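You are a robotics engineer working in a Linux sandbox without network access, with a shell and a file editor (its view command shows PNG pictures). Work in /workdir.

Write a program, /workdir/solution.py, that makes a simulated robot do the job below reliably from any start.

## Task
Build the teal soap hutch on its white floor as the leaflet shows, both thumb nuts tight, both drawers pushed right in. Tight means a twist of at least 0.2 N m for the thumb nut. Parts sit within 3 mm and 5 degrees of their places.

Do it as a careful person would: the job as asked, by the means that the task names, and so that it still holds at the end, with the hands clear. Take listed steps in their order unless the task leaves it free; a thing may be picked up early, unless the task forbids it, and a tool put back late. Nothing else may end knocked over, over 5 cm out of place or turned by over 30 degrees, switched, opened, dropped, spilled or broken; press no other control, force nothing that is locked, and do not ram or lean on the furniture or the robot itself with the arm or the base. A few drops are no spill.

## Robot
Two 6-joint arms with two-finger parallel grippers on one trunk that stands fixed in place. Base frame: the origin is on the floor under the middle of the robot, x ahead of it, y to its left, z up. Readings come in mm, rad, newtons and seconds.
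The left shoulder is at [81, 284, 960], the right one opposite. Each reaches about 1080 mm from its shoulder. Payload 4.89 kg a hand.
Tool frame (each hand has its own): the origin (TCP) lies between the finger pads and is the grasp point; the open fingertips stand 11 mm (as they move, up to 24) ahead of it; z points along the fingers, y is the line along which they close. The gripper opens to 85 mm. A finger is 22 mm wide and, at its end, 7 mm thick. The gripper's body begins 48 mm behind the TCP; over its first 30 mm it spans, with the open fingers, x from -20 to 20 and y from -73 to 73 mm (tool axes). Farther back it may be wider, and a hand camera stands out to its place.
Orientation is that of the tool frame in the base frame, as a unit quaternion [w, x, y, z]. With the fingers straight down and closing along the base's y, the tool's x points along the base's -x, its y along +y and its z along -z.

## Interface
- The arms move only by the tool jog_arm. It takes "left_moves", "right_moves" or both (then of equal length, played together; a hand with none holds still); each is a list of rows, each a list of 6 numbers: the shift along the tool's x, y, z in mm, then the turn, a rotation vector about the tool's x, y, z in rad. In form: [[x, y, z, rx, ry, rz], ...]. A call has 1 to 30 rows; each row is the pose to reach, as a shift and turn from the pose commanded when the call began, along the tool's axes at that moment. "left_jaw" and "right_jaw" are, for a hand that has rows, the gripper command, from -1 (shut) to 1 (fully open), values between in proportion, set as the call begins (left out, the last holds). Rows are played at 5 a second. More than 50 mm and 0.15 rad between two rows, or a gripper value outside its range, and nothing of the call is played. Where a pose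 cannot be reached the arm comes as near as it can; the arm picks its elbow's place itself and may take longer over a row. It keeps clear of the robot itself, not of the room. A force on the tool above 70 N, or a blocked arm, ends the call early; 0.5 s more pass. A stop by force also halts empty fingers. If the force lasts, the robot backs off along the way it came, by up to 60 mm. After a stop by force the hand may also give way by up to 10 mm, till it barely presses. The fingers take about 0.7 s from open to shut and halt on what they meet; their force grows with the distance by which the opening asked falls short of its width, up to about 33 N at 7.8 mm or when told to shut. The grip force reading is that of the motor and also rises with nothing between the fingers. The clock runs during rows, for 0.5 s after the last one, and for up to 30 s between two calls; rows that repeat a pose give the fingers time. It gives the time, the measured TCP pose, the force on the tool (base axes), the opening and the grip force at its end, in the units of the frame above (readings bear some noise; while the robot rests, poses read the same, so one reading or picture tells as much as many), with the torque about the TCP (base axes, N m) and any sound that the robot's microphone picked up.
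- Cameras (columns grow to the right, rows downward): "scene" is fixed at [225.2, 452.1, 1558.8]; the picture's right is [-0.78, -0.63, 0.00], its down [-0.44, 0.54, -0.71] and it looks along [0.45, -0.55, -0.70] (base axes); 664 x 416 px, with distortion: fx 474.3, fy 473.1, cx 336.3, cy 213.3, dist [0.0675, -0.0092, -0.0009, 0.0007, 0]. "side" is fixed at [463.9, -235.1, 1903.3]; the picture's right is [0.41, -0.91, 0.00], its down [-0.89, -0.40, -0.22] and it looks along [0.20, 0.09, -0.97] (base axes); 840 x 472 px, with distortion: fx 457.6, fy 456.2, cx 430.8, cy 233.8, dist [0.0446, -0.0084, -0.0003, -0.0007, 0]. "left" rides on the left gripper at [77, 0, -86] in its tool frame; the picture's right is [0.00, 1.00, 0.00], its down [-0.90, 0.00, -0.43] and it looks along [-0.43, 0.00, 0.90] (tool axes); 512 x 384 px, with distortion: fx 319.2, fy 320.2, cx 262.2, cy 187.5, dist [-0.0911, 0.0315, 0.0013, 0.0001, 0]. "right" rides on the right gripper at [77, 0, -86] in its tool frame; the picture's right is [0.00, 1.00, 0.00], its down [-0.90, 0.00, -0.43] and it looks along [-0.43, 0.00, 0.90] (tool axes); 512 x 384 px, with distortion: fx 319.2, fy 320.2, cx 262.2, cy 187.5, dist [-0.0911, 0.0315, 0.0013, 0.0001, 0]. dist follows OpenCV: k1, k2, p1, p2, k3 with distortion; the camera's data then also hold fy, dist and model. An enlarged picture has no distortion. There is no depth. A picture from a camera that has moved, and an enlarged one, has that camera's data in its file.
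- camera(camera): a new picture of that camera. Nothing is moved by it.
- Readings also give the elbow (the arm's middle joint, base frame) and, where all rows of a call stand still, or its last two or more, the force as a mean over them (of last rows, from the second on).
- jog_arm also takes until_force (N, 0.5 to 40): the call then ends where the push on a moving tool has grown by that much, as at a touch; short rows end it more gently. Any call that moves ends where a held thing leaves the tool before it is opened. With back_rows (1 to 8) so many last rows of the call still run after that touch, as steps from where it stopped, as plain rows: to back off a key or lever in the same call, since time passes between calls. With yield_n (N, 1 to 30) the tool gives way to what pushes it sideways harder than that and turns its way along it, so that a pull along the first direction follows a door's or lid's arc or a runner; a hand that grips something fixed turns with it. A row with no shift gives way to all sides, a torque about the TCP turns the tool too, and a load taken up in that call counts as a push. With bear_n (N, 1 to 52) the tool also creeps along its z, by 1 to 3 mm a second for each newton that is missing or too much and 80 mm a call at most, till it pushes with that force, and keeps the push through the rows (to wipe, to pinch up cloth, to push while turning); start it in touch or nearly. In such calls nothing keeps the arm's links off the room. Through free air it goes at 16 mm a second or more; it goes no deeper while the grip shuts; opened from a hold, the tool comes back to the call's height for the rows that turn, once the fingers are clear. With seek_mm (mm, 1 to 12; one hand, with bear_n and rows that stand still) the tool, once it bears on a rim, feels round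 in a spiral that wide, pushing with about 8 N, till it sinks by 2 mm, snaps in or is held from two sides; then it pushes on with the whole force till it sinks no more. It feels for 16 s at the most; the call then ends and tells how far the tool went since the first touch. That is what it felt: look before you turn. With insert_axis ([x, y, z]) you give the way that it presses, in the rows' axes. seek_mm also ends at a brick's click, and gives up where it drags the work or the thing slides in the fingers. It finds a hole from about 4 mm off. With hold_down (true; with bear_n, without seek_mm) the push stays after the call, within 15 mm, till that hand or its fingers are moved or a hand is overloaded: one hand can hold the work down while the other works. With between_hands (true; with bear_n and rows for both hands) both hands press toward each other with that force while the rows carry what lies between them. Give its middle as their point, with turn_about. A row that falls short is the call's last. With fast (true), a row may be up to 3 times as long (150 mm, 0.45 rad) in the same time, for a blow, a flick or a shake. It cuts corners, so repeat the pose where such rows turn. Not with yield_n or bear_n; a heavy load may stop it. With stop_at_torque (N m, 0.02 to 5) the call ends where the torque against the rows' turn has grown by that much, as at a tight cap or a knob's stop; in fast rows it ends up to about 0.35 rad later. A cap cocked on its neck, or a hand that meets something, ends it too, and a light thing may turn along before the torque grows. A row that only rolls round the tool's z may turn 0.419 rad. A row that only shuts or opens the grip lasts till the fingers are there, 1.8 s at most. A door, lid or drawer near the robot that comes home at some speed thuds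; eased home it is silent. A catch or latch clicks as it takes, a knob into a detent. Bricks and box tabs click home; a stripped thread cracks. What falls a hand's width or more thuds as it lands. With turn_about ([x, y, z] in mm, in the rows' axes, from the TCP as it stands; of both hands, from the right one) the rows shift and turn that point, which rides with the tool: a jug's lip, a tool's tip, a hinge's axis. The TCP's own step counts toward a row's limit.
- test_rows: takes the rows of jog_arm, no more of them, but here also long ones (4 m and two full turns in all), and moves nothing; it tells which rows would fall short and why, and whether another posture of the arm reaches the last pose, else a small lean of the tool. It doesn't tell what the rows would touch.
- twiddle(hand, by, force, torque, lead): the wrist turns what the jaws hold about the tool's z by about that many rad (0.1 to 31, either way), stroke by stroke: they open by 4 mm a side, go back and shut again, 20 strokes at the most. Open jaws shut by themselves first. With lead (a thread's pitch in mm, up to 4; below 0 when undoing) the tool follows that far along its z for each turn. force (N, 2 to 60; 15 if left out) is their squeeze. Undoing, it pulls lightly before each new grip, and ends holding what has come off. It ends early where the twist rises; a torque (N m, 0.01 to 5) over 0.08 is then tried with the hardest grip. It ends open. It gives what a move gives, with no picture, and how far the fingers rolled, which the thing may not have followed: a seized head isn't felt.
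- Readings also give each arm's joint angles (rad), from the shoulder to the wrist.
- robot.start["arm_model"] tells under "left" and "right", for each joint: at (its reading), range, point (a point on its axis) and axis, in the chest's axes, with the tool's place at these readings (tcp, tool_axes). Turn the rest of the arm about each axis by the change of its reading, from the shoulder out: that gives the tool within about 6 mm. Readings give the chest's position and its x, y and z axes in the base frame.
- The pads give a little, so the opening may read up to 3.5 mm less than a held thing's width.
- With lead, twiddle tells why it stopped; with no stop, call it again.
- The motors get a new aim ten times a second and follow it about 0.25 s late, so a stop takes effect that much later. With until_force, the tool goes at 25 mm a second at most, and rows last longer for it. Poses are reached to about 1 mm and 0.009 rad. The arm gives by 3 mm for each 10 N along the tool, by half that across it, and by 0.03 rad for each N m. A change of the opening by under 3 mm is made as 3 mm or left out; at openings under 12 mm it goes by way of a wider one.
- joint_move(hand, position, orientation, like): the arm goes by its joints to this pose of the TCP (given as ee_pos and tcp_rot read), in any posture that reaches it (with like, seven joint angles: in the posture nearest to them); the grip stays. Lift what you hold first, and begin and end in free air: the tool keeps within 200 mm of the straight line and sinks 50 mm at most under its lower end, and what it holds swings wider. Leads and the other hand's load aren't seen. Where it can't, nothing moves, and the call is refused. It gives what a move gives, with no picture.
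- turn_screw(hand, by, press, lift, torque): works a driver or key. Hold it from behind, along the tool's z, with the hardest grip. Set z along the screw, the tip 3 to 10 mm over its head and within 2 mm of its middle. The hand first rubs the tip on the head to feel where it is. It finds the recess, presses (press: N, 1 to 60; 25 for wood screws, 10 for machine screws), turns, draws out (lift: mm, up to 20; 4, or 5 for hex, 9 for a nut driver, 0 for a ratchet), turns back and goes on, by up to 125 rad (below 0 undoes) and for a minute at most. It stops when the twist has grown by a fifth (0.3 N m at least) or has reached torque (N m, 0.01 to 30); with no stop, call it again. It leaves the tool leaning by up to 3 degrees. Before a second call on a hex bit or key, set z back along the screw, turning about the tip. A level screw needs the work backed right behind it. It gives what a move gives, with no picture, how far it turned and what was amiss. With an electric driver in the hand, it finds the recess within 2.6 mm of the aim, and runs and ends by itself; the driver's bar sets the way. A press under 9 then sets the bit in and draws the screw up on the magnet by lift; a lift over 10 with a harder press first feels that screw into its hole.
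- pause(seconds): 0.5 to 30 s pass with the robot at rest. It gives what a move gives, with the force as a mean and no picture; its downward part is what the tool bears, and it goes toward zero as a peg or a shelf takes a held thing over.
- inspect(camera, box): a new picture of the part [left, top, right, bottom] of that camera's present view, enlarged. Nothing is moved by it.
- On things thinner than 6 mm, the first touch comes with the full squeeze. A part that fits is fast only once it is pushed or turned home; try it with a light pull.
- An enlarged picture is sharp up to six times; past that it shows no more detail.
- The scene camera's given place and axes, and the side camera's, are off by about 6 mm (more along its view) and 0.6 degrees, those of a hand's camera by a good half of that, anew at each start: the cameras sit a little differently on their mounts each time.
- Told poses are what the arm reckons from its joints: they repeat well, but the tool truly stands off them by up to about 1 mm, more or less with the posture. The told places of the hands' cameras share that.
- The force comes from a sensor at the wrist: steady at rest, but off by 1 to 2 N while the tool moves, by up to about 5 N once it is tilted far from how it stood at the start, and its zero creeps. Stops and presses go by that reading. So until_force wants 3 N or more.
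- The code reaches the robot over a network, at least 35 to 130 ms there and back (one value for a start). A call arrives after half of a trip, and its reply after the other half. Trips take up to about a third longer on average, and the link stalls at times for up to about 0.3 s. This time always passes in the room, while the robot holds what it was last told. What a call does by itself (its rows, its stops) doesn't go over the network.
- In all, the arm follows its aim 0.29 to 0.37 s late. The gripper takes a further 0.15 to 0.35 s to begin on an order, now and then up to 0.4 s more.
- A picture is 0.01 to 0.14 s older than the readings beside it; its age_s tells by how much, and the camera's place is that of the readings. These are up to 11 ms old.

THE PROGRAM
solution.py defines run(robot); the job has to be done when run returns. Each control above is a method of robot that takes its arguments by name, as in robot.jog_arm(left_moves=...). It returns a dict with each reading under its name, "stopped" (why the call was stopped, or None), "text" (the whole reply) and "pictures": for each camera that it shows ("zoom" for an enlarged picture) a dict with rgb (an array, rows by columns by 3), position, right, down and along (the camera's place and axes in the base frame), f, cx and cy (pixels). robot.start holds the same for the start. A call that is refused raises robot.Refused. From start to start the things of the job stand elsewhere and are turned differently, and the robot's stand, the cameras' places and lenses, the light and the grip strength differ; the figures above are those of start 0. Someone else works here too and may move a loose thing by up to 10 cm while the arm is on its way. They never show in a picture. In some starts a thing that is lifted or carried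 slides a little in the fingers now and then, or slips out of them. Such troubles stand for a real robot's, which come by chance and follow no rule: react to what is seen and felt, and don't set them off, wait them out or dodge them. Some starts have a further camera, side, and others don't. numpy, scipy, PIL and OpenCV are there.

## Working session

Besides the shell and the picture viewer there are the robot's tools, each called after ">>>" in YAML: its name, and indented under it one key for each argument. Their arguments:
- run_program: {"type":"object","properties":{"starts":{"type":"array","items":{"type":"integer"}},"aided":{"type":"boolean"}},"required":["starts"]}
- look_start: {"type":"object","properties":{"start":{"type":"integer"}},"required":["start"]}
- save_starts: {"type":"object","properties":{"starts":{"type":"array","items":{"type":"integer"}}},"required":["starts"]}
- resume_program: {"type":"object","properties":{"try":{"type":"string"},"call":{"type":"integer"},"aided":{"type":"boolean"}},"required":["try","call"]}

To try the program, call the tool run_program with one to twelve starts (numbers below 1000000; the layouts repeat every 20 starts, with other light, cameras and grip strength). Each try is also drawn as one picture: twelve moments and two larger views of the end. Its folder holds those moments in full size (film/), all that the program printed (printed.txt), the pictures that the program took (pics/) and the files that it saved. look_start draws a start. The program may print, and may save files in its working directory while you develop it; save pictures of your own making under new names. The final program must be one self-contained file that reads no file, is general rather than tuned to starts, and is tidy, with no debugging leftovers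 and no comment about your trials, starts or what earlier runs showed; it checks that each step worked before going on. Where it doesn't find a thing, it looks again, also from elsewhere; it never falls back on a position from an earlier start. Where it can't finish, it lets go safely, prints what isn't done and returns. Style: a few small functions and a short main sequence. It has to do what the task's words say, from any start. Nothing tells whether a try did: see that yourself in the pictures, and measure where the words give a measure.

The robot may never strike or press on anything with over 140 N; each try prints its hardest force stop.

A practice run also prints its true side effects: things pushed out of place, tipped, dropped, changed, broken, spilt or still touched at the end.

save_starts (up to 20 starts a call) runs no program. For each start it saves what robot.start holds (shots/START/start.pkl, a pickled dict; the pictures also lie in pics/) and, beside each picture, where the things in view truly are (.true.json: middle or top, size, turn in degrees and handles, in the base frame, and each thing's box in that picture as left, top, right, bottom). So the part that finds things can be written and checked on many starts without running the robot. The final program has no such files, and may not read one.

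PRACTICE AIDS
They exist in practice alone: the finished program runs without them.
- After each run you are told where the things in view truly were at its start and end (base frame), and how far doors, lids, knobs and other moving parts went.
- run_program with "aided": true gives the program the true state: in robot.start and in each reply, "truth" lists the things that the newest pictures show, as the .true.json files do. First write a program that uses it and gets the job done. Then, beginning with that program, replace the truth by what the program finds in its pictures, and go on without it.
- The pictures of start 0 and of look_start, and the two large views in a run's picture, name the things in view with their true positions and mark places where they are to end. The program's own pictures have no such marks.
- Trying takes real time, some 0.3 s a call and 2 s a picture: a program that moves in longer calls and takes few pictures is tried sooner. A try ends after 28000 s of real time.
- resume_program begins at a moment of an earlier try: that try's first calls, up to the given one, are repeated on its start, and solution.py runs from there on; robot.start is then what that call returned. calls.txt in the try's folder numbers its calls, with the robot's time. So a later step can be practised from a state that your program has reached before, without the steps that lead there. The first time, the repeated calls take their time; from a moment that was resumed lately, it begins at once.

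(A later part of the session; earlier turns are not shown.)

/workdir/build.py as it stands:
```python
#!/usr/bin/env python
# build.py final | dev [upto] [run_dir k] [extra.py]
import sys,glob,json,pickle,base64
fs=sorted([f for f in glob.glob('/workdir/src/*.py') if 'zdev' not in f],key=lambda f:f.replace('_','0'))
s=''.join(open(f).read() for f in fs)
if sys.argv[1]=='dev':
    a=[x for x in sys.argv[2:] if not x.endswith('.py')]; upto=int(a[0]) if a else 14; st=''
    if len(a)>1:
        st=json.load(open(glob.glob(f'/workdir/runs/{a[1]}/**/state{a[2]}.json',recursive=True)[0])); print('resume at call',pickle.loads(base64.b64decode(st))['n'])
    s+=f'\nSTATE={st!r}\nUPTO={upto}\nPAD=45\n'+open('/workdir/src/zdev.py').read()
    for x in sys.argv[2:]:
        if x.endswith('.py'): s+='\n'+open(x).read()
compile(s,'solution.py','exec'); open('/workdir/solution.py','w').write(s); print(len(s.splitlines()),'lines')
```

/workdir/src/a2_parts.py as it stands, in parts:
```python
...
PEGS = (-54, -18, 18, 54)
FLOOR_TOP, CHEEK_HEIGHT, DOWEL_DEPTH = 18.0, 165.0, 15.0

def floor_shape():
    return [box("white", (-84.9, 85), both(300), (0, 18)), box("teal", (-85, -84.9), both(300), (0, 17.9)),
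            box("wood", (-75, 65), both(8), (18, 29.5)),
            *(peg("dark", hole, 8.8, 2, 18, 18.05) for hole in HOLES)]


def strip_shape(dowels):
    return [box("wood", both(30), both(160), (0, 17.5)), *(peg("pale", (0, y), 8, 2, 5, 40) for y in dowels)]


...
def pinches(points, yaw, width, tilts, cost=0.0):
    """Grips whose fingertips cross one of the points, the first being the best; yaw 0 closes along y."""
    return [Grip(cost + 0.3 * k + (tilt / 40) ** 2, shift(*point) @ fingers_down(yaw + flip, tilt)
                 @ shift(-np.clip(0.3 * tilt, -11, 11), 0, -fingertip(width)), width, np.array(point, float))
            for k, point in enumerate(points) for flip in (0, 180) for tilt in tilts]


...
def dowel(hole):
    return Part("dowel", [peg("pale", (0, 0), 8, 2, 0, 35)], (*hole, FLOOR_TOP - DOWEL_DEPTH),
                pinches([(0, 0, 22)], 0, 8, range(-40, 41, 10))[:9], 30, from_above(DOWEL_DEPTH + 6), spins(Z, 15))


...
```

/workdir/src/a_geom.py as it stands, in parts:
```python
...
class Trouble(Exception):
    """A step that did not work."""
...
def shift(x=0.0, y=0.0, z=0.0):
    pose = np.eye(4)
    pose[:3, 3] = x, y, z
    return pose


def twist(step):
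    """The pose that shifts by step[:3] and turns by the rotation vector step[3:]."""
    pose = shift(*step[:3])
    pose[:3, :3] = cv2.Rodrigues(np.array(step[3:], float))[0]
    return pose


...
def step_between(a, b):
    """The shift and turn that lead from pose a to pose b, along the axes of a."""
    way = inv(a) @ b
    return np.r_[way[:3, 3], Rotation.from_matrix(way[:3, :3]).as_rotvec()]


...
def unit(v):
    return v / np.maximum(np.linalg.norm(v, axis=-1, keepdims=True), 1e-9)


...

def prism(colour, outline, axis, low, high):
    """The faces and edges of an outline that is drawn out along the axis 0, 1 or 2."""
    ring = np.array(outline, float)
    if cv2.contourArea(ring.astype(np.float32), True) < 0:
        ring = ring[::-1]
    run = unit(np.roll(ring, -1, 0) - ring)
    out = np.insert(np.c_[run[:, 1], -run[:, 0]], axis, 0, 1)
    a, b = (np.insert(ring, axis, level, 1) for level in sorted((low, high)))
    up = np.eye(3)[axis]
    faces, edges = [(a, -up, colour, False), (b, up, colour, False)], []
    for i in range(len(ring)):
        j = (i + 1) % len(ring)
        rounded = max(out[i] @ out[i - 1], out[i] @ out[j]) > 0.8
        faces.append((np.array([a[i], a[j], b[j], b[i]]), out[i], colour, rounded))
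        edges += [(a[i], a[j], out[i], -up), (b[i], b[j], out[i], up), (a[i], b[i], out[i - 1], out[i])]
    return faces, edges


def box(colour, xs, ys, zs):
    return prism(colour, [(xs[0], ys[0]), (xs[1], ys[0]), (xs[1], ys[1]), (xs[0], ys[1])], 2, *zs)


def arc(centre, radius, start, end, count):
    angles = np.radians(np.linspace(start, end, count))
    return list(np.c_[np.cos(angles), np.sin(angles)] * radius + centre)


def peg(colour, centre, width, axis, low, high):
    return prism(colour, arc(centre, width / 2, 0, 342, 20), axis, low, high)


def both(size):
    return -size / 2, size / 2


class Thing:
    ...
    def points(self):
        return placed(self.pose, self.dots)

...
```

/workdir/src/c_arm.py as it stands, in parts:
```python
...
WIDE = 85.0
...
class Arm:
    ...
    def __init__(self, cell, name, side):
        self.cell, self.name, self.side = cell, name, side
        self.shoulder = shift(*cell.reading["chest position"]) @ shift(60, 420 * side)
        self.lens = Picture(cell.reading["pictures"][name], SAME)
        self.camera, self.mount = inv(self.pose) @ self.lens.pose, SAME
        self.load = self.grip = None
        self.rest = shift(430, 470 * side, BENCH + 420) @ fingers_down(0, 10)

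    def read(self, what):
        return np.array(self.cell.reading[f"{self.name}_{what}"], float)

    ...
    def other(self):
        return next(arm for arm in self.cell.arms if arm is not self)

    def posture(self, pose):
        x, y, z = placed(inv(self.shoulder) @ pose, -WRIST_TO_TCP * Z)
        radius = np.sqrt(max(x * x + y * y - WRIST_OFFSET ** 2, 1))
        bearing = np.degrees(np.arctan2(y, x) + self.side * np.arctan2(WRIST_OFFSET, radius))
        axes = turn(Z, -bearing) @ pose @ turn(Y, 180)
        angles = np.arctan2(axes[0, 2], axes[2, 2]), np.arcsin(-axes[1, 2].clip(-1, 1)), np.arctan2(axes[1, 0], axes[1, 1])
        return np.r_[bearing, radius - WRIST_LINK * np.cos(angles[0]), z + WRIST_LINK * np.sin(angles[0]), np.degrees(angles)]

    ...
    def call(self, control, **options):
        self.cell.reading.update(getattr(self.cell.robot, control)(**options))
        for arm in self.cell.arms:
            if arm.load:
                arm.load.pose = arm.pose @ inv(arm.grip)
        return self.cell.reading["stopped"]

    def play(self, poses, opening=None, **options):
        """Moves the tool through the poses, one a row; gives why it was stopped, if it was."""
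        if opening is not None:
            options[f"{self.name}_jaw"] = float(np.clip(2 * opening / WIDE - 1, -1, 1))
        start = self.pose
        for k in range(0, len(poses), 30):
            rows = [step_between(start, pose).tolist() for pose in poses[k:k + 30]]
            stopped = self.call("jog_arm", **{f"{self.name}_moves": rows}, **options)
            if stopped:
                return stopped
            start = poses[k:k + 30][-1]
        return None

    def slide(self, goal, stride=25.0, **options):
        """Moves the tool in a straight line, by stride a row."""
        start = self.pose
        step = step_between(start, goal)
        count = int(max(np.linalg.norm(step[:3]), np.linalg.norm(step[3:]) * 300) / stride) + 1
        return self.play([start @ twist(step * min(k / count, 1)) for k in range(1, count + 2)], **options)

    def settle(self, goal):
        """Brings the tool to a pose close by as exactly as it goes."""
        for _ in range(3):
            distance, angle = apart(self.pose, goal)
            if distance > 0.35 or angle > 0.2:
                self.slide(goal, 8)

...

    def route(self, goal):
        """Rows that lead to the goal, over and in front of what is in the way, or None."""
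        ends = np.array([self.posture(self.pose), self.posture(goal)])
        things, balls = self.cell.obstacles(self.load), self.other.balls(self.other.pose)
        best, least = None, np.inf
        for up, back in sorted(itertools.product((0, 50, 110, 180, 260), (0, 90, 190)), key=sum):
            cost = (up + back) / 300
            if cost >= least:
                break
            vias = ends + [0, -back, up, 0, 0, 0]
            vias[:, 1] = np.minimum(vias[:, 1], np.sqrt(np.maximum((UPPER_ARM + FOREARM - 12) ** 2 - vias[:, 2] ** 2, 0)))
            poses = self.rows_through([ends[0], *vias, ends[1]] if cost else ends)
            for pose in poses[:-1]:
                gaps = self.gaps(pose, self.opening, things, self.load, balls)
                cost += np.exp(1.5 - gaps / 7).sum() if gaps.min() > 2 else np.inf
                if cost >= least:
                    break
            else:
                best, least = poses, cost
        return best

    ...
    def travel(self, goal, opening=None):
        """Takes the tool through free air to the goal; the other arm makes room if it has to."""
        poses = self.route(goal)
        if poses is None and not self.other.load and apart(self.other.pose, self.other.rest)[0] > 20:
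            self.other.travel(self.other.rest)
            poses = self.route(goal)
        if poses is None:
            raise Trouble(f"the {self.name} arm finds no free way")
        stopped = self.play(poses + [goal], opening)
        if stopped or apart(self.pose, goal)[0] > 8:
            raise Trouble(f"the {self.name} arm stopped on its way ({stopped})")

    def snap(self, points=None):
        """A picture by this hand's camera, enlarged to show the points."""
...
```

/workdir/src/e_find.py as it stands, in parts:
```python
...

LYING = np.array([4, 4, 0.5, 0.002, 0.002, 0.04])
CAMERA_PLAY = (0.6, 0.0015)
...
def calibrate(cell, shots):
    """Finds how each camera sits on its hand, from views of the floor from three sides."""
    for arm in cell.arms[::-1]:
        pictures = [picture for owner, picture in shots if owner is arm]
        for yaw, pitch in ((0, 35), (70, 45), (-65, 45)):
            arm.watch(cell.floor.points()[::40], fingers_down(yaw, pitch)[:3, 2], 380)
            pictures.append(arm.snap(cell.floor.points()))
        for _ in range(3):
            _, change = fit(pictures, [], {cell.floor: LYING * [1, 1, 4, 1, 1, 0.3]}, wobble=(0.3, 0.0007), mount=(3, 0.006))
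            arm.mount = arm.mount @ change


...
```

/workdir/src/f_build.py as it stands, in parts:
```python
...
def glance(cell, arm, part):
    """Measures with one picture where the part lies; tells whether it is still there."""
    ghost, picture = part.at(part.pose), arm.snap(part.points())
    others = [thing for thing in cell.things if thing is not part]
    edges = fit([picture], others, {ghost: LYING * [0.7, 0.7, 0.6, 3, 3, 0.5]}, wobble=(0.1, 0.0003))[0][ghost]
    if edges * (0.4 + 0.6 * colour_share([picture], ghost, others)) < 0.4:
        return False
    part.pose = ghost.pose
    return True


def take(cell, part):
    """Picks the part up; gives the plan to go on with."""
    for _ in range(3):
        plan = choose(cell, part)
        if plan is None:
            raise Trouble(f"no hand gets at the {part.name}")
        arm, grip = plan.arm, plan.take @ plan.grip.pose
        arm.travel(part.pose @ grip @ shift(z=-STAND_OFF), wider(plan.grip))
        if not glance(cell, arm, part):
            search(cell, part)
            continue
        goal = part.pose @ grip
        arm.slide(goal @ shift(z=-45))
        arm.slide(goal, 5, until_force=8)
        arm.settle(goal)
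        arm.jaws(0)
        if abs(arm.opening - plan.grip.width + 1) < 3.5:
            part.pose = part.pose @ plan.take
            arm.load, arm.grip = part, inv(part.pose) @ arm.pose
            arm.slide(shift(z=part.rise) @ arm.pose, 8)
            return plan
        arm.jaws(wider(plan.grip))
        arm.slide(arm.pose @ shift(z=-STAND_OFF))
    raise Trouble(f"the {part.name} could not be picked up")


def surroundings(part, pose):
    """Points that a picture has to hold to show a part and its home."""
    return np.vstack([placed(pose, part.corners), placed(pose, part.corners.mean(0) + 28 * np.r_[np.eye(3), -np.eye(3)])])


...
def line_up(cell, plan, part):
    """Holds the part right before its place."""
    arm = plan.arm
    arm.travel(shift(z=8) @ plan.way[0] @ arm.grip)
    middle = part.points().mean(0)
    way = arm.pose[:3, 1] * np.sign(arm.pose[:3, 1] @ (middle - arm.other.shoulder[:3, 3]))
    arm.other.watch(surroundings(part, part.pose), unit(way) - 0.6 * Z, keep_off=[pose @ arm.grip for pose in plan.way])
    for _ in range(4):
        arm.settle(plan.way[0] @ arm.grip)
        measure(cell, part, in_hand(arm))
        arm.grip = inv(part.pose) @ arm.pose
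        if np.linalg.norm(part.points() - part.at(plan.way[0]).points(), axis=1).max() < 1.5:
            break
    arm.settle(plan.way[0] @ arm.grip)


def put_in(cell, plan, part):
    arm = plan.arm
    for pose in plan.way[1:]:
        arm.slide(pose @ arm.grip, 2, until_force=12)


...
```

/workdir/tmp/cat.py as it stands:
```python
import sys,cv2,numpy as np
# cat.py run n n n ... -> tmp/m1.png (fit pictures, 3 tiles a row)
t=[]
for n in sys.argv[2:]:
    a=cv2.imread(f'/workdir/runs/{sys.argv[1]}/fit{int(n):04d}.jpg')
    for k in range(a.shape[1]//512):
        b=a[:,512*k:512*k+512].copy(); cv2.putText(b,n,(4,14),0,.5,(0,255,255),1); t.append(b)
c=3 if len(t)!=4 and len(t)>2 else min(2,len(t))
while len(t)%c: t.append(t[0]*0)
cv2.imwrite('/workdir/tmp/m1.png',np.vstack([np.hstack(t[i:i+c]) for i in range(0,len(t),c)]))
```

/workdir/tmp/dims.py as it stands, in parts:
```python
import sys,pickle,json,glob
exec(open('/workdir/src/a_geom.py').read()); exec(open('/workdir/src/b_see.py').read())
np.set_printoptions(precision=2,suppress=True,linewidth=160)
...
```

View /workdir/tmp/m1.png

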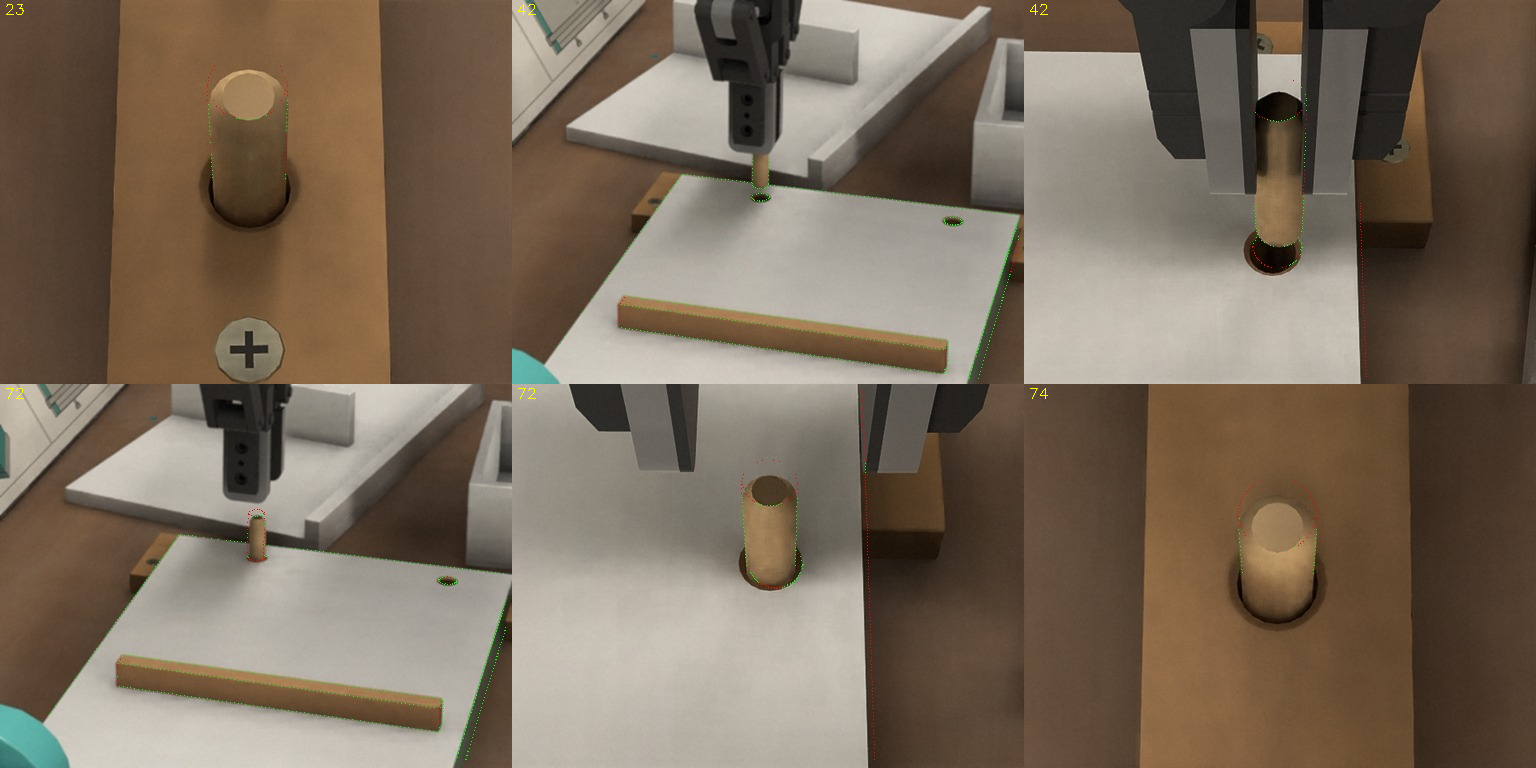

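>>> run_program:
  starts: [0]

```text
start 0: the program ran to its end; ended at 41 s after 38 calls; force stops 0; side effects: none; picture: runs/010_start0/film.png
truly, at the start (base frame, mm): hutch dowel middle [650.0, 279.0, 762.0], turned -90.0 degrees; hutch dowel middle [650.0, 243.0, 762.0], turned -90.0 degrees; hutch dowel middle [650.0, 207.0, 762.0], turned -90.0 degrees; hutch dowel middle [650.0, 171.0, 762.0], turned -90.0 degrees; left cheek middle [830.0, 216.0, 840.0], turned -90.0 degrees; right cheek middle [830.0, 154.0, 840.0], turned -90.0 degrees; back panel middle [835.0, 285.0, 826.0], turned 0.0 degrees; divided shelf middle [920.0, -451.0, 761.0], turned -101.0 degrees; token drawer middle [712.0, -386.0, 765.0], turned -87.0 degrees; token drawer middle [730.0, -624.0, 765.0], turned -2.0 degrees; gallery rod middle [845.0, 85.0, 769.0], turned 0.0 degrees; hutch roof middle [669.0, -140.0, 761.0], turned -91.0 degrees; thumb nut middle [684.0, 69.0, 748.0], turned -171.0 degrees; thumb nut middle [703.0, 151.0, 748.0], turned 168.0 degrees
truly, at the end (base frame, mm): hutch dowel middle [650.0, 279.0, 762.0], turned -90.0 degrees; hutch dowel middle [650.0, 243.0, 762.0], turned -90.0 degrees; hutch dowel middle [650.0, 207.0, 762.0], turned -90.0 degrees; hutch dowel middle [650.0, 171.0, 762.0], turned -90.0 degrees; left cheek middle [830.0, 216.0, 840.0], turned -90.0 degrees; right cheek middle [830.0, 154.0, 840.0], turned -90.0 degrees; back panel middle [835.0, 285.0, 826.0], turned 0.0 degrees; divided shelf middle [920.0, -451.0, 761.0], turned -101.0 degrees; token drawer middle [712.0, -386.0, 765.0], turned -87.0 degrees; token drawer middle [730.0, -624.0, 765.0], turned -2.0 degrees; gallery rod middle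 [845.0, 85.0, 769.0], turned 0.0 degrees; hutch roof middle [669.0, -140.0, 761.0], turned -91.0 degrees; thumb nut middle [684.0, 69.0, 748.0], turned -171.0 degrees; thumb nut middle [703.0, 151.0, 748.0], turned 168.0 degrees; hutch floor middle [850.0, -130.0, 755.0], turned -90.0 degrees; soap hutch leaflet middle [1140.0, -342.0, 873.0], turned -90.0 degrees
far [800.5, -268.2, 984.3] [  26.  518. 1435. 2267. 1580.   26.]
still [800.4, -268.1, 984.2] [  26.  517. 1438. 2272. 1578.   26.]
still [800.4, -268.1, 984.2] [  26.  517. 1438. 2272. 1578.   26.]
still [800.4, -268.1, 984.2] [  26.  517. 1438. 2272. 1578.   26.]
y1 [800.4, -268.1, 984.2] [  26.  517. 1438. 2272. 1578.   26.]
y1 [801.0, -267.4, 984.2] [  28.  518. 1435. 2272. 1580.   28.]
y1 [801.1, -267.4, 984.2] [  28.  518. 1435. 2272. 1580.   26.]
y1 [800.4, -266.7, 984.3] [  28.  518. 1436. 2272. 1580.   28.]
y1 [800.4, -266.7, 984.3] [  28.  518. 1436. 2272. 1580.   28.]
y1 [801.3, -266.1, 984.2] [  30.  520. 1433. 2271. 1580.   30.]
y-1 [801.3, -266.1, 984.2] [  30.  520. 1433. 2271. 1580.   30.]
y-1 [800.6, -266.9, 984.3] [  28.  517. 1436. 2272. 1580.   28.]
y-1 [800.6, -266.9, 984.2] [  28.  518. 1436. 2272. 1580.   28.]
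y-1 [801.1, -267.5, 984.3] [  28.  518. 1435. 2272. 1580.   26.]
y-1 [801.1, -267.5, 984.3] [  28.  518. 1435. 2272. 1580.   26.]
y-1 [800.3, -268.2, 984.4] [  26.  517. 1438. 2272. 1578.   26.]
still5 [800.3, -268.1, 984.4] [  26.  517. 1438. 2272. 1578.   26.]
still5 [800.3, -268.1, 984.4] [  26.  517. 1438. 2272. 1578.   26.]
rz1 [800.3, -268.1, 984.4] [  26.  517. 1438. 2272. 1578.   26.]
rz1 [800.3, -268.1, 984.4] [  26.  517. 1438. 2272. 1578.   26.]
rz1 [800.2, -268.0, 984.3] [  28.  517. 1438. 2272. 1581.   35.]
rz1 [800.3, -268.1, 984.4] [  28.  517. 1438. 2272. 1581.   35.]
rz1 [800.2, -268.1, 984.4] [  28.  517. 1438. 2272. 1581.   35.]
rz1 [800.2, -268.0, 984.4] [  28.  517. 1436. 2272. 1585.   45.]
rz-1 [800.2, -268.1, 984.4] [  28.  517. 1436. 2272. 1585.   45.]
rz-1 [800.3, -268.1, 984.4] [  28.  517. 1438. 2272. 1581.   35.]
rz-1 [800.3, -268.1, 984.4] [  28.  517. 1438. 2272. 1581.   35.]
rz-1 [800.3, -268.1, 984.4] [  28.  517. 1438. 2272. 1581.   35.]
rz-1 [800.2, -268.2, 984.5] [  26.  517. 1438. 2272. 1578.   26.]
rz-1 [800.2, -268.1, 984.4] [  26.  517. 1438. 2272. 1580.   26.]
Y1 [801.0, -248.5, 984.2] [  56.  529. 1419. 2265. 1588.   54.]
still [801.0, -248.5, 984.4] [  56.  529. 1419. 2265. 1588.   54.]
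Y-1 [800.6, -268.0, 984.6] [  26.  517. 1438. 2272. 1578.   26.]
still [800.6, -268.1, 984.5] [  26.  517. 1438. 2272. 1580.   26.]
Y1 [801.0, -248.2, 984.3] [  56.  529. 1419. 2265. 1588.   54.]
still [801.0, -248.1, 984.3] [  56.  529. 1419. 2265. 1588.   54.]
Y-1 [801.0, -268.2, 984.5] [  26.  517. 1436. 2272. 1578.   26.]
still [801.0, -268.3, 984.4] [  26.  517. 1436. 2272. 1578.   26.]
```

```bash
cd /workdir
python - <<'E'
p='src/a_geom.py'; s=open(p).read()
a=s.index('def prism('); b=s.index('def box(')
s=s[:a]+'''def loft(colour, outlines, axis, levels):
    """The faces and edges of a solid that has these outlines at rising levels along the axis 0, 1 or 2."""
    rings = np.array([np.insert(np.array(outline, float), axis, level, 1) for outline, level in zip(outlines, levels)])
    up = np.eye(3)[axis]
    if np.cross(rings[0], np.roll(rings[0], -1, 0)).sum(0) @ up < 0:
        rings = rings[:, ::-1]
    ahead = np.roll(rings, -1, 1)
    sides = unit(np.cross(ahead[:-1] - rings[:-1], rings[1:] - rings[:-1]))
    normals = np.concatenate([[sides[0] * 0 - up], sides, [sides[0] * 0 + up]])
    faces, edges = [(rings[0], -up, colour, False), (rings[-1], up, colour, False)], []
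    for k, i in np.ndindex(rings.shape[:2]):
        edges.append((rings[k, i], ahead[k, i], normals[k, i], normals[k + 1, i]))
        if k < len(sides):
            rounded = max(sides[k, i] @ sides[k, i - 1], sides[k, i] @ sides[k, (i + 1) % len(rings[k])]) > 0.8
            faces.append((np.array([rings[k, i], ahead[k, i], ahead[k + 1, i], rings[k + 1, i]]), sides[k, i], colour, rounded))
            edges.append((rings[k, i], rings[k + 1, i], sides[k, i - 1], sides[k, i]))
    return faces, edges


def prism(colour, outline, axis, low, high):
    return loft(colour, [outline] * 2, axis, sorted((low, high)))


'''+s[b:]
s=s.replace('''def both(size):''','''def turned(colour, centre, widths, levels):
    return loft(colour, [arc(centre, width / 2, 0, 342, 20) for width in widths], 2, levels)


def both(size):''')
open(p,'w').write(s)
p='src/a2_parts.py'; s=open(p).read()
s=s.replace("18.0, 165.0, 15.0","18.0, 165.0, 13.0").replace('peg("dark", hole, 8.8,','peg("dark", hole, 10.3,')
s=s.replace('''def strip_shape(dowels):
    return [box("wood", both(30), both(160), (0, 17.5)), *(peg("pale", (0, y), 8, 2, 5, 40) for y in dowels)]''','''def dowel_shape(y=0.0, z=0.0):
    return turned("pale", (0, y), (5.3, 8, 8, 5.3), z + np.array([0, 2.5, 32.5, 35]))


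def strip_shape(dowels):
    return [box("wood", both(30), both(160), (0, 17.5)), *(dowel_shape(y, 5) for y in dowels)]''')
s=s.replace('[peg("pale", (0, 0), 8, 2, 0, 35)]','[dowel_shape()]').replace("pinches([(0, 0, 22)], 0, 8,","pinches([(0, 0, 19)], 0, 8,")
open(p,'w').write(s)
p='src/c_arm.py'; s=open(p).read()
s=s.replace("        self.load = self.grip = None\n","        self.aim, self.load, self.grip = self.pose, None, None\n")
a=s.index('    def play('); b=s.index('    def route(')
s=s[:a]+'''    def play(self, poses, opening=None, **options):
        """Moves the tool through the poses, one a row; gives why it was stopped, if it was."""
        if opening is not None:
            options[f"{self.name}_jaw"] = float(np.clip(2 * opening / WIDE - 1, -1, 1))
        for k in range(0, len(poses), 30):
            rows = [step_between(self.aim, pose).tolist() for pose in poses[k:k + 30]]
            stopped = self.call("jog_arm", **{f"{self.name}_moves": rows}, **options)
            self.aim = self.pose if stopped or "bear_n" in options else self.aim @ twist(rows[-1])
            if stopped:
                return stopped
        return None

    def slide(self, goal, stride=25.0, **options):
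        """Moves the tool in a straight line, by stride a row."""
        step = step_between(self.aim, goal)
        count = int(max(np.linalg.norm(step[:3]), np.linalg.norm(step[3:]) * 300) / stride) + 1
        return self.play([self.aim @ twist(step * k / count) for k in range(1, count + 1)], **options)

    def jaws(self, opening):
        self.play([self.aim] * 3, opening)

'''+s[b:]
s=s.replace("ends = np.array([self.posture(self.pose), self.posture(goal)])","ends = np.array([self.posture(self.aim), self.posture(goal)])")
s=s.replace('''            raise Trouble(f"the {self.name} arm stopped on its way ({stopped})")
''','''            self.aim = self.pose
            raise Trouble(f"the {self.name} arm stopped on its way ({stopped})")
        self.aim = self.aim @ twist(0.3 * step_between(self.aim, self.pose))
''')
open(p,'w').write(s)
p='src/e_find.py'; s=open(p).read()
s=s.replace("LYING = np.array([4, 4, 0.5, 0.002, 0.002, 0.04])","LYING = np.array([4, 4, 0.3, 1e-4, 1e-4, 0.04])")
s=s.replace('''        pictures = [picture for owner, picture in shots if owner is arm]
''','''        pictures = [picture for owner, picture in shots if owner is arm]
        arm.other.travel(arm.other.rest)
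''').replace("LYING * [1, 1, 4, 1, 1, 0.3]","LYING * [1, 1, 1, 1, 1, 0.3]")
open(p,'w').write(s)
p='src/f_build.py'; s=open(p).read()
s=s.replace("arm.snap(part.points())","arm.snap(surroundings(part, part.pose))").replace("LYING * [0.7, 0.7, 0.6, 3, 3, 0.5]","LYING * [0.5, 0.5, 1, 50, 50, 0.5]")
s=s.replace("        arm.settle(goal)\n","").replace("arm.settle(plan.way[0] @ arm.grip)","arm.slide(plan.way[0] @ arm.grip, 5)").replace("arm.slide(shift(z=part.rise) @ arm.pose, 8)","arm.slide(shift(z=part.rise) @ arm.aim, 8)").replace("arm.slide(arm.pose @ shift(z=-","arm.slide(arm.aim @ shift(z=-")
s=s.replace('''    for pose in plan.way[1:]:
        arm.slide(pose @ arm.grip, 2, until_force=12)''','''    for pose in plan.way[1:]:
        arm.slide(pose @ arm.grip, 2, until_force=7)
    arm.slide(shift(z=-3) @ arm.aim, 1, until_force=5)''')
open(p,'w').write(s)
E
python build.py dev 6
```

```text
1114 lines
```

>>> run_program:
  starts: [0]

```text
start 0: the program ran to its end; ended at 165 s after 73 calls; force stops 0; side effects: none; picture: runs/011_start0/film.png
truly, at the start (base frame, mm): hutch dowel middle [650.0, 279.0, 762.0], turned -90.0 degrees; hutch dowel middle [650.0, 243.0, 762.0], turned -90.0 degrees; hutch dowel middle [650.0, 207.0, 762.0], turned -90.0 degrees; hutch dowel middle [650.0, 171.0, 762.0], turned -90.0 degrees; left cheek middle [830.0, 216.0, 840.0], turned -90.0 degrees; right cheek middle [830.0, 154.0, 840.0], turned -90.0 degrees; back panel middle [835.0, 285.0, 826.0], turned 0.0 degrees; divided shelf middle [920.0, -451.0, 761.0], turned -101.0 degrees; token drawer middle [712.0, -386.0, 765.0], turned -87.0 degrees; token drawer middle [730.0, -624.0, 765.0], turned -2.0 degrees; gallery rod middle [845.0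, 85.0, 769.0], turned 0.0 degrees; hutch roof middle [669.0, -140.0, 761.0], turned -91.0 degrees; thumb nut middle [684.0, 69.0, 748.0], turned -171.0 degrees; thumb nut middle [703.0, 151.0, 748.0], turned 168.0 degrees
truly, at the end (base frame, mm): hutch dowel middle [650.0, 279.0, 762.0], turned -90.0 degrees; hutch dowel middle [650.0, 243.0, 762.0], turned -90.0 degrees; hutch dowel middle [795.0, -266.0, 762.0], turned 0.0 degrees; hutch dowel middle [890.0, -266.0, 762.0], turned -179.0 degrees; left cheek middle [830.0, 216.0, 840.0], turned -90.0 degrees; right cheek middle [830.0, 154.0, 840.0], turned -90.0 degrees; back panel middle [835.0, 285.0, 826.0], turned 0.0 degrees; divided shelf middle [920.0, -451.0, 761.0], turned -101.0 degrees; token drawer middle [712.0, -386.0, 765.0], turned -87.0 degrees; token drawer middle [730.0, -624.0, 765.0], turned -2.0 degrees; gallery rod middle [845.0, 85.0, 769.0], turned 0.0 degrees; hutch roof middle [669.0, -140.0, 761.0], turned -91.0 degrees; thumb nut middle [684.0, 69.0, 748.0], turned -171.0 degrees; thumb nut middle [703.0, 151.0, 748.0], turned 168.0 degrees
                                                                                                                                                                                                                                                                                                                                                                                                                                                                                                                                                                                                                                                                                                                                                                                                                                                                                                                                                                                                                                                                                                                                                                                                                                                                                                 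                                                                                                                                                                                                                                                                                                                                                                                                                                                                                                                                                                                                                                                                                                                                                                                   
floor [849.5 -130.6 739.8 -0.0 -0.0 0.1] mounts [-0.9 3.6 -2.4 0.7 -0.0 -0.1] [0.1 -1.5 -6.7 -0.1 0.4 -0.2] | 0 dowel #22 [-0.1 1.4 0.6] | 1 dowel #44 [-0.4 1.5 0.8] | FAILED #73   File "solution.py", line 923, in search
    find(cell, survey, part, flat(part.pose[2, 3] - BENCH), 6)
    ~~~~^^^^^^^^^^^^^^^^^^^^^^^^^^^^^^^^^^^^^^^^^^^^^^^^^^^^^^
  File "solution.py", line 865, in find
    raise Trouble(f"the {thing.name} was not found")
<run_path>.Trouble: the dowel was not found
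 real 191s
```

```bash
cd /workdir; cat > tmp/lg.sh <<'E'
#!/bin/bash
# lg.sh run from [to] [pattern]: log between steps
awk -v a="$2" -v b="${3:-$2}" '/^== /{on=($2>=a && $2<=b)} on' /workdir/runs/$1/printed.txt | grep -E "${4:-.}" | grep -v '^ *$' | sed "s/-0\.0\([] ]\)/0\1/g; s/\([[ ]\)0\.0\([] ]\)/\10\2/g; s/ 0\.0\([] ]\)/ 0\1/g; s/'//g; s/left_//g; s/right_//g" | cut -c1-${W:-175}
E
chmod +x tmp/lg.sh; tmp/lg.sh 011_start0 1 2; python tmp/cat.py 011_start0 $(ls runs/011_start0 | grep fit | tail -5 | sed 's/fit0*//; s/.jpg//' | head -4)
```

```text
== 1 dowel from call 44
 plan dowel: right cost 1.4 pt [0 0 19] tilt 10 lean 0 1.3s
  #45 t119 r n20 [236.0 460.3 -30.8 -6.6 8.5 90.5] {jaw: -0.48} -> [650.1 191.7 857.6] F[0.5 0.7 -0.3] T[-0.09 0.06 0.03] o21.6 g0  
  fit#46 dowel 0.63 moved[-0.2 -1.6 0 0 0 0] anch [] cams [0.00 0.00]
  #47 t120 r n2 [1.8 0.2 25.4 -0.1 0 0]  -> [650.0 198.2 833.0] F[0.8 0.4 0.6] T[-0.06 0.11 0.06] o21.6 g0  
  #48 t123 r n10 [0 0 45.0 0 0 0] {until_force: 8} -> [650.6 205.4 788.3] F[1.2 0.1 -0.1] T[-0.01 0.18 0.08] o21.6 g0  
  #49 t125 r n3 [0 0 0 0 0 0] {jaw: -1.0} -> [650.6 205.4 788.4] F[0.9 0 -0.1] T[0.01 0.13 0.07] o7.9 g33  
  #50 t126 r n4 [5.2 0 -29.5 0 0 0]  -> [650.3 205.2 818.5] F[0.7 -0.3 -0.4] T[0.06 0.11 0.03] o7.9 g33  
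  #51 t131 r n20 [-464.6 147.8 -78.3 15.8 -0.2 -89.0]  -> [796.7 -265.6 815.1] F[0 0.4 0.1] T[-0.08 -0.02 0.03] o7.9 g33  
  #52 t133 l n7 [-56.4 -92.2 179.7 0 0 0] {jaw: 1.0} -> [656.8 252.7 1074.7] F[0.8 1.7 -0.3] T[-0.20 0.07 -0.12] o85.0 g0  
  #53 t134 r n2 [-1.4 0.1 7.8 0 -0.2 -0.1]  -> [796.3 -265.5 807.3] F[0.3 0.1 -0.3] T[-0.05 0.04 0.00] o7.9 g33  
  fit#55 dowel 0.77 moved[0.5 0.9 0 0 0.5 0] anch [0.83 0.62] cams [0.76 0.09] [0.65 0.03]
  #56 t135 r n1 [0.8 -0.9 0.2 0 -0.5 0]  -> [795.5 -266.4 807.5] F[0.3 0.3 0.4] T[-0.08 0.03 0.03] o7.9 g32  
  #57 t138 r n10 [-3.1 0 18.7 0 0 0] {until_force: 7} -> [795.6 -266.0 789.2] F[2.5 2.8 1.7] T[-0.01 -0.06 0.04] o7.9 g33  
  #58 t140 r n4 [-0.5 0 3.0 0 0 0] {until_force: 5} -> [796.0 -266.0 788.5] F[0.2 1.3 1.4] T[-0.03 -0.05 0.04] o7.9 g33 stopped in row 4 (right hand): the force on the tool ch
  #59 t141 r n3 [0 0 0 0 0 0] {jaw: -0.48} -> [796.0 -266.0 788.5] F[-0.2 0.7 0.1] T[-0.13 -0.04 0.04] o21.6 g0  
  #60 t143 r n5 [0 0 -40.0 0 0 0]  -> [802.1 -266.3 827.5] F[0 0.1 -0.6] T[-0.03 0.00 0.01] o21.6 g0  
  fit#62 dowel 0.91 moved[-0.2 1.1 0.6 0 -0.1 0] anch [0.78 0.68] cams [0.65 0.06] [0.78 0.10]
== 2 dowel from call 62
 plan dowel: left cost 1.7 pt [0 0 19] tilt 20 lean 0 1.4s
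  #63 t151 l n30 [132.4 -16.1 178.9 -89.3 4.8 -139.0] {jaw: -0.48} -> [649.8 214.9 854.9] F[-1.2 -1.3 0.6] T[0.15 -0.15 -0.07] o22.0 g0  
  #64 t152 l n1 [0 0 0 0 0 0] {jaw: -0.48} -> [649.6 214.9 854.9] F[-1.0 -1.1 0.5] T[0.12 -0.12 -0.06] o22.0 g0  
  fit#65 dowel 0.33 moved[0.5 -1.9 0 0 0 0] anch [] cams [0.01 0.00]
  #66 t156 l n16 [-211.9 37.6 -247.9 24.7 6.2 86.4] {jaw: 1.0} -> [613.0 330.3 1160.2] F[0.3 -0.2 0.7] T[0.02 0.07 0.02] o84.7 g0  
  #67 t159 r n13 [243.3 4.6 -295.1 -0.2 -21.8 0] {jaw: 1.0} -> [611.5 -261.4 1159.3] F[1.0 0.1 -0.5] T[-0.01 0.14 0.00] o85.0 g0  
  #70 t162 r n10 [0.1 -299.6 -0.2 0 0.1 0.1] {jaw: 1.0} -> [612.9 -561.7 1159.5] F[0.3 0.5 -0.1] T[-0.06 0.05 0.01] o85.0 g0  
  #71 t165 l n11 [-0.1 -300.1 0.3 0 0 0] {jaw: 1.0} -> [612.8 29.4 1159.8] F[0.2 0.1 1.1] T[-0.02 0.06 -0.02] o84.7 g0  
 cands dowel:
floor [849.5 -130.6 739.8 0 0 0.1] mounts [-0.9 3.6 -2.4 0.7 0 -0.1] [0.1 -1.5 -6.7 -0.1 0.4 -0.2] | 0 dowel #22 [-0.1 1.4 0.6] | 1 dowel #44 [-0.4 1.5 0.8] | FAILED #73   Fil
    find(cell, survey, part, flat(part.pose[2, 3] - BENCH), 6)
    ~~~~^^^^^^^^^^^^^^^^^^^^^^^^^^^^^^^^^^^^^^^^^^^^^^^^^^^^^^
  File "solution.py", line 865, in find
    raise Trouble(f"the {thing.name} was not found")
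<run_path>.Trouble: the dowel was not found
 real 191s
```

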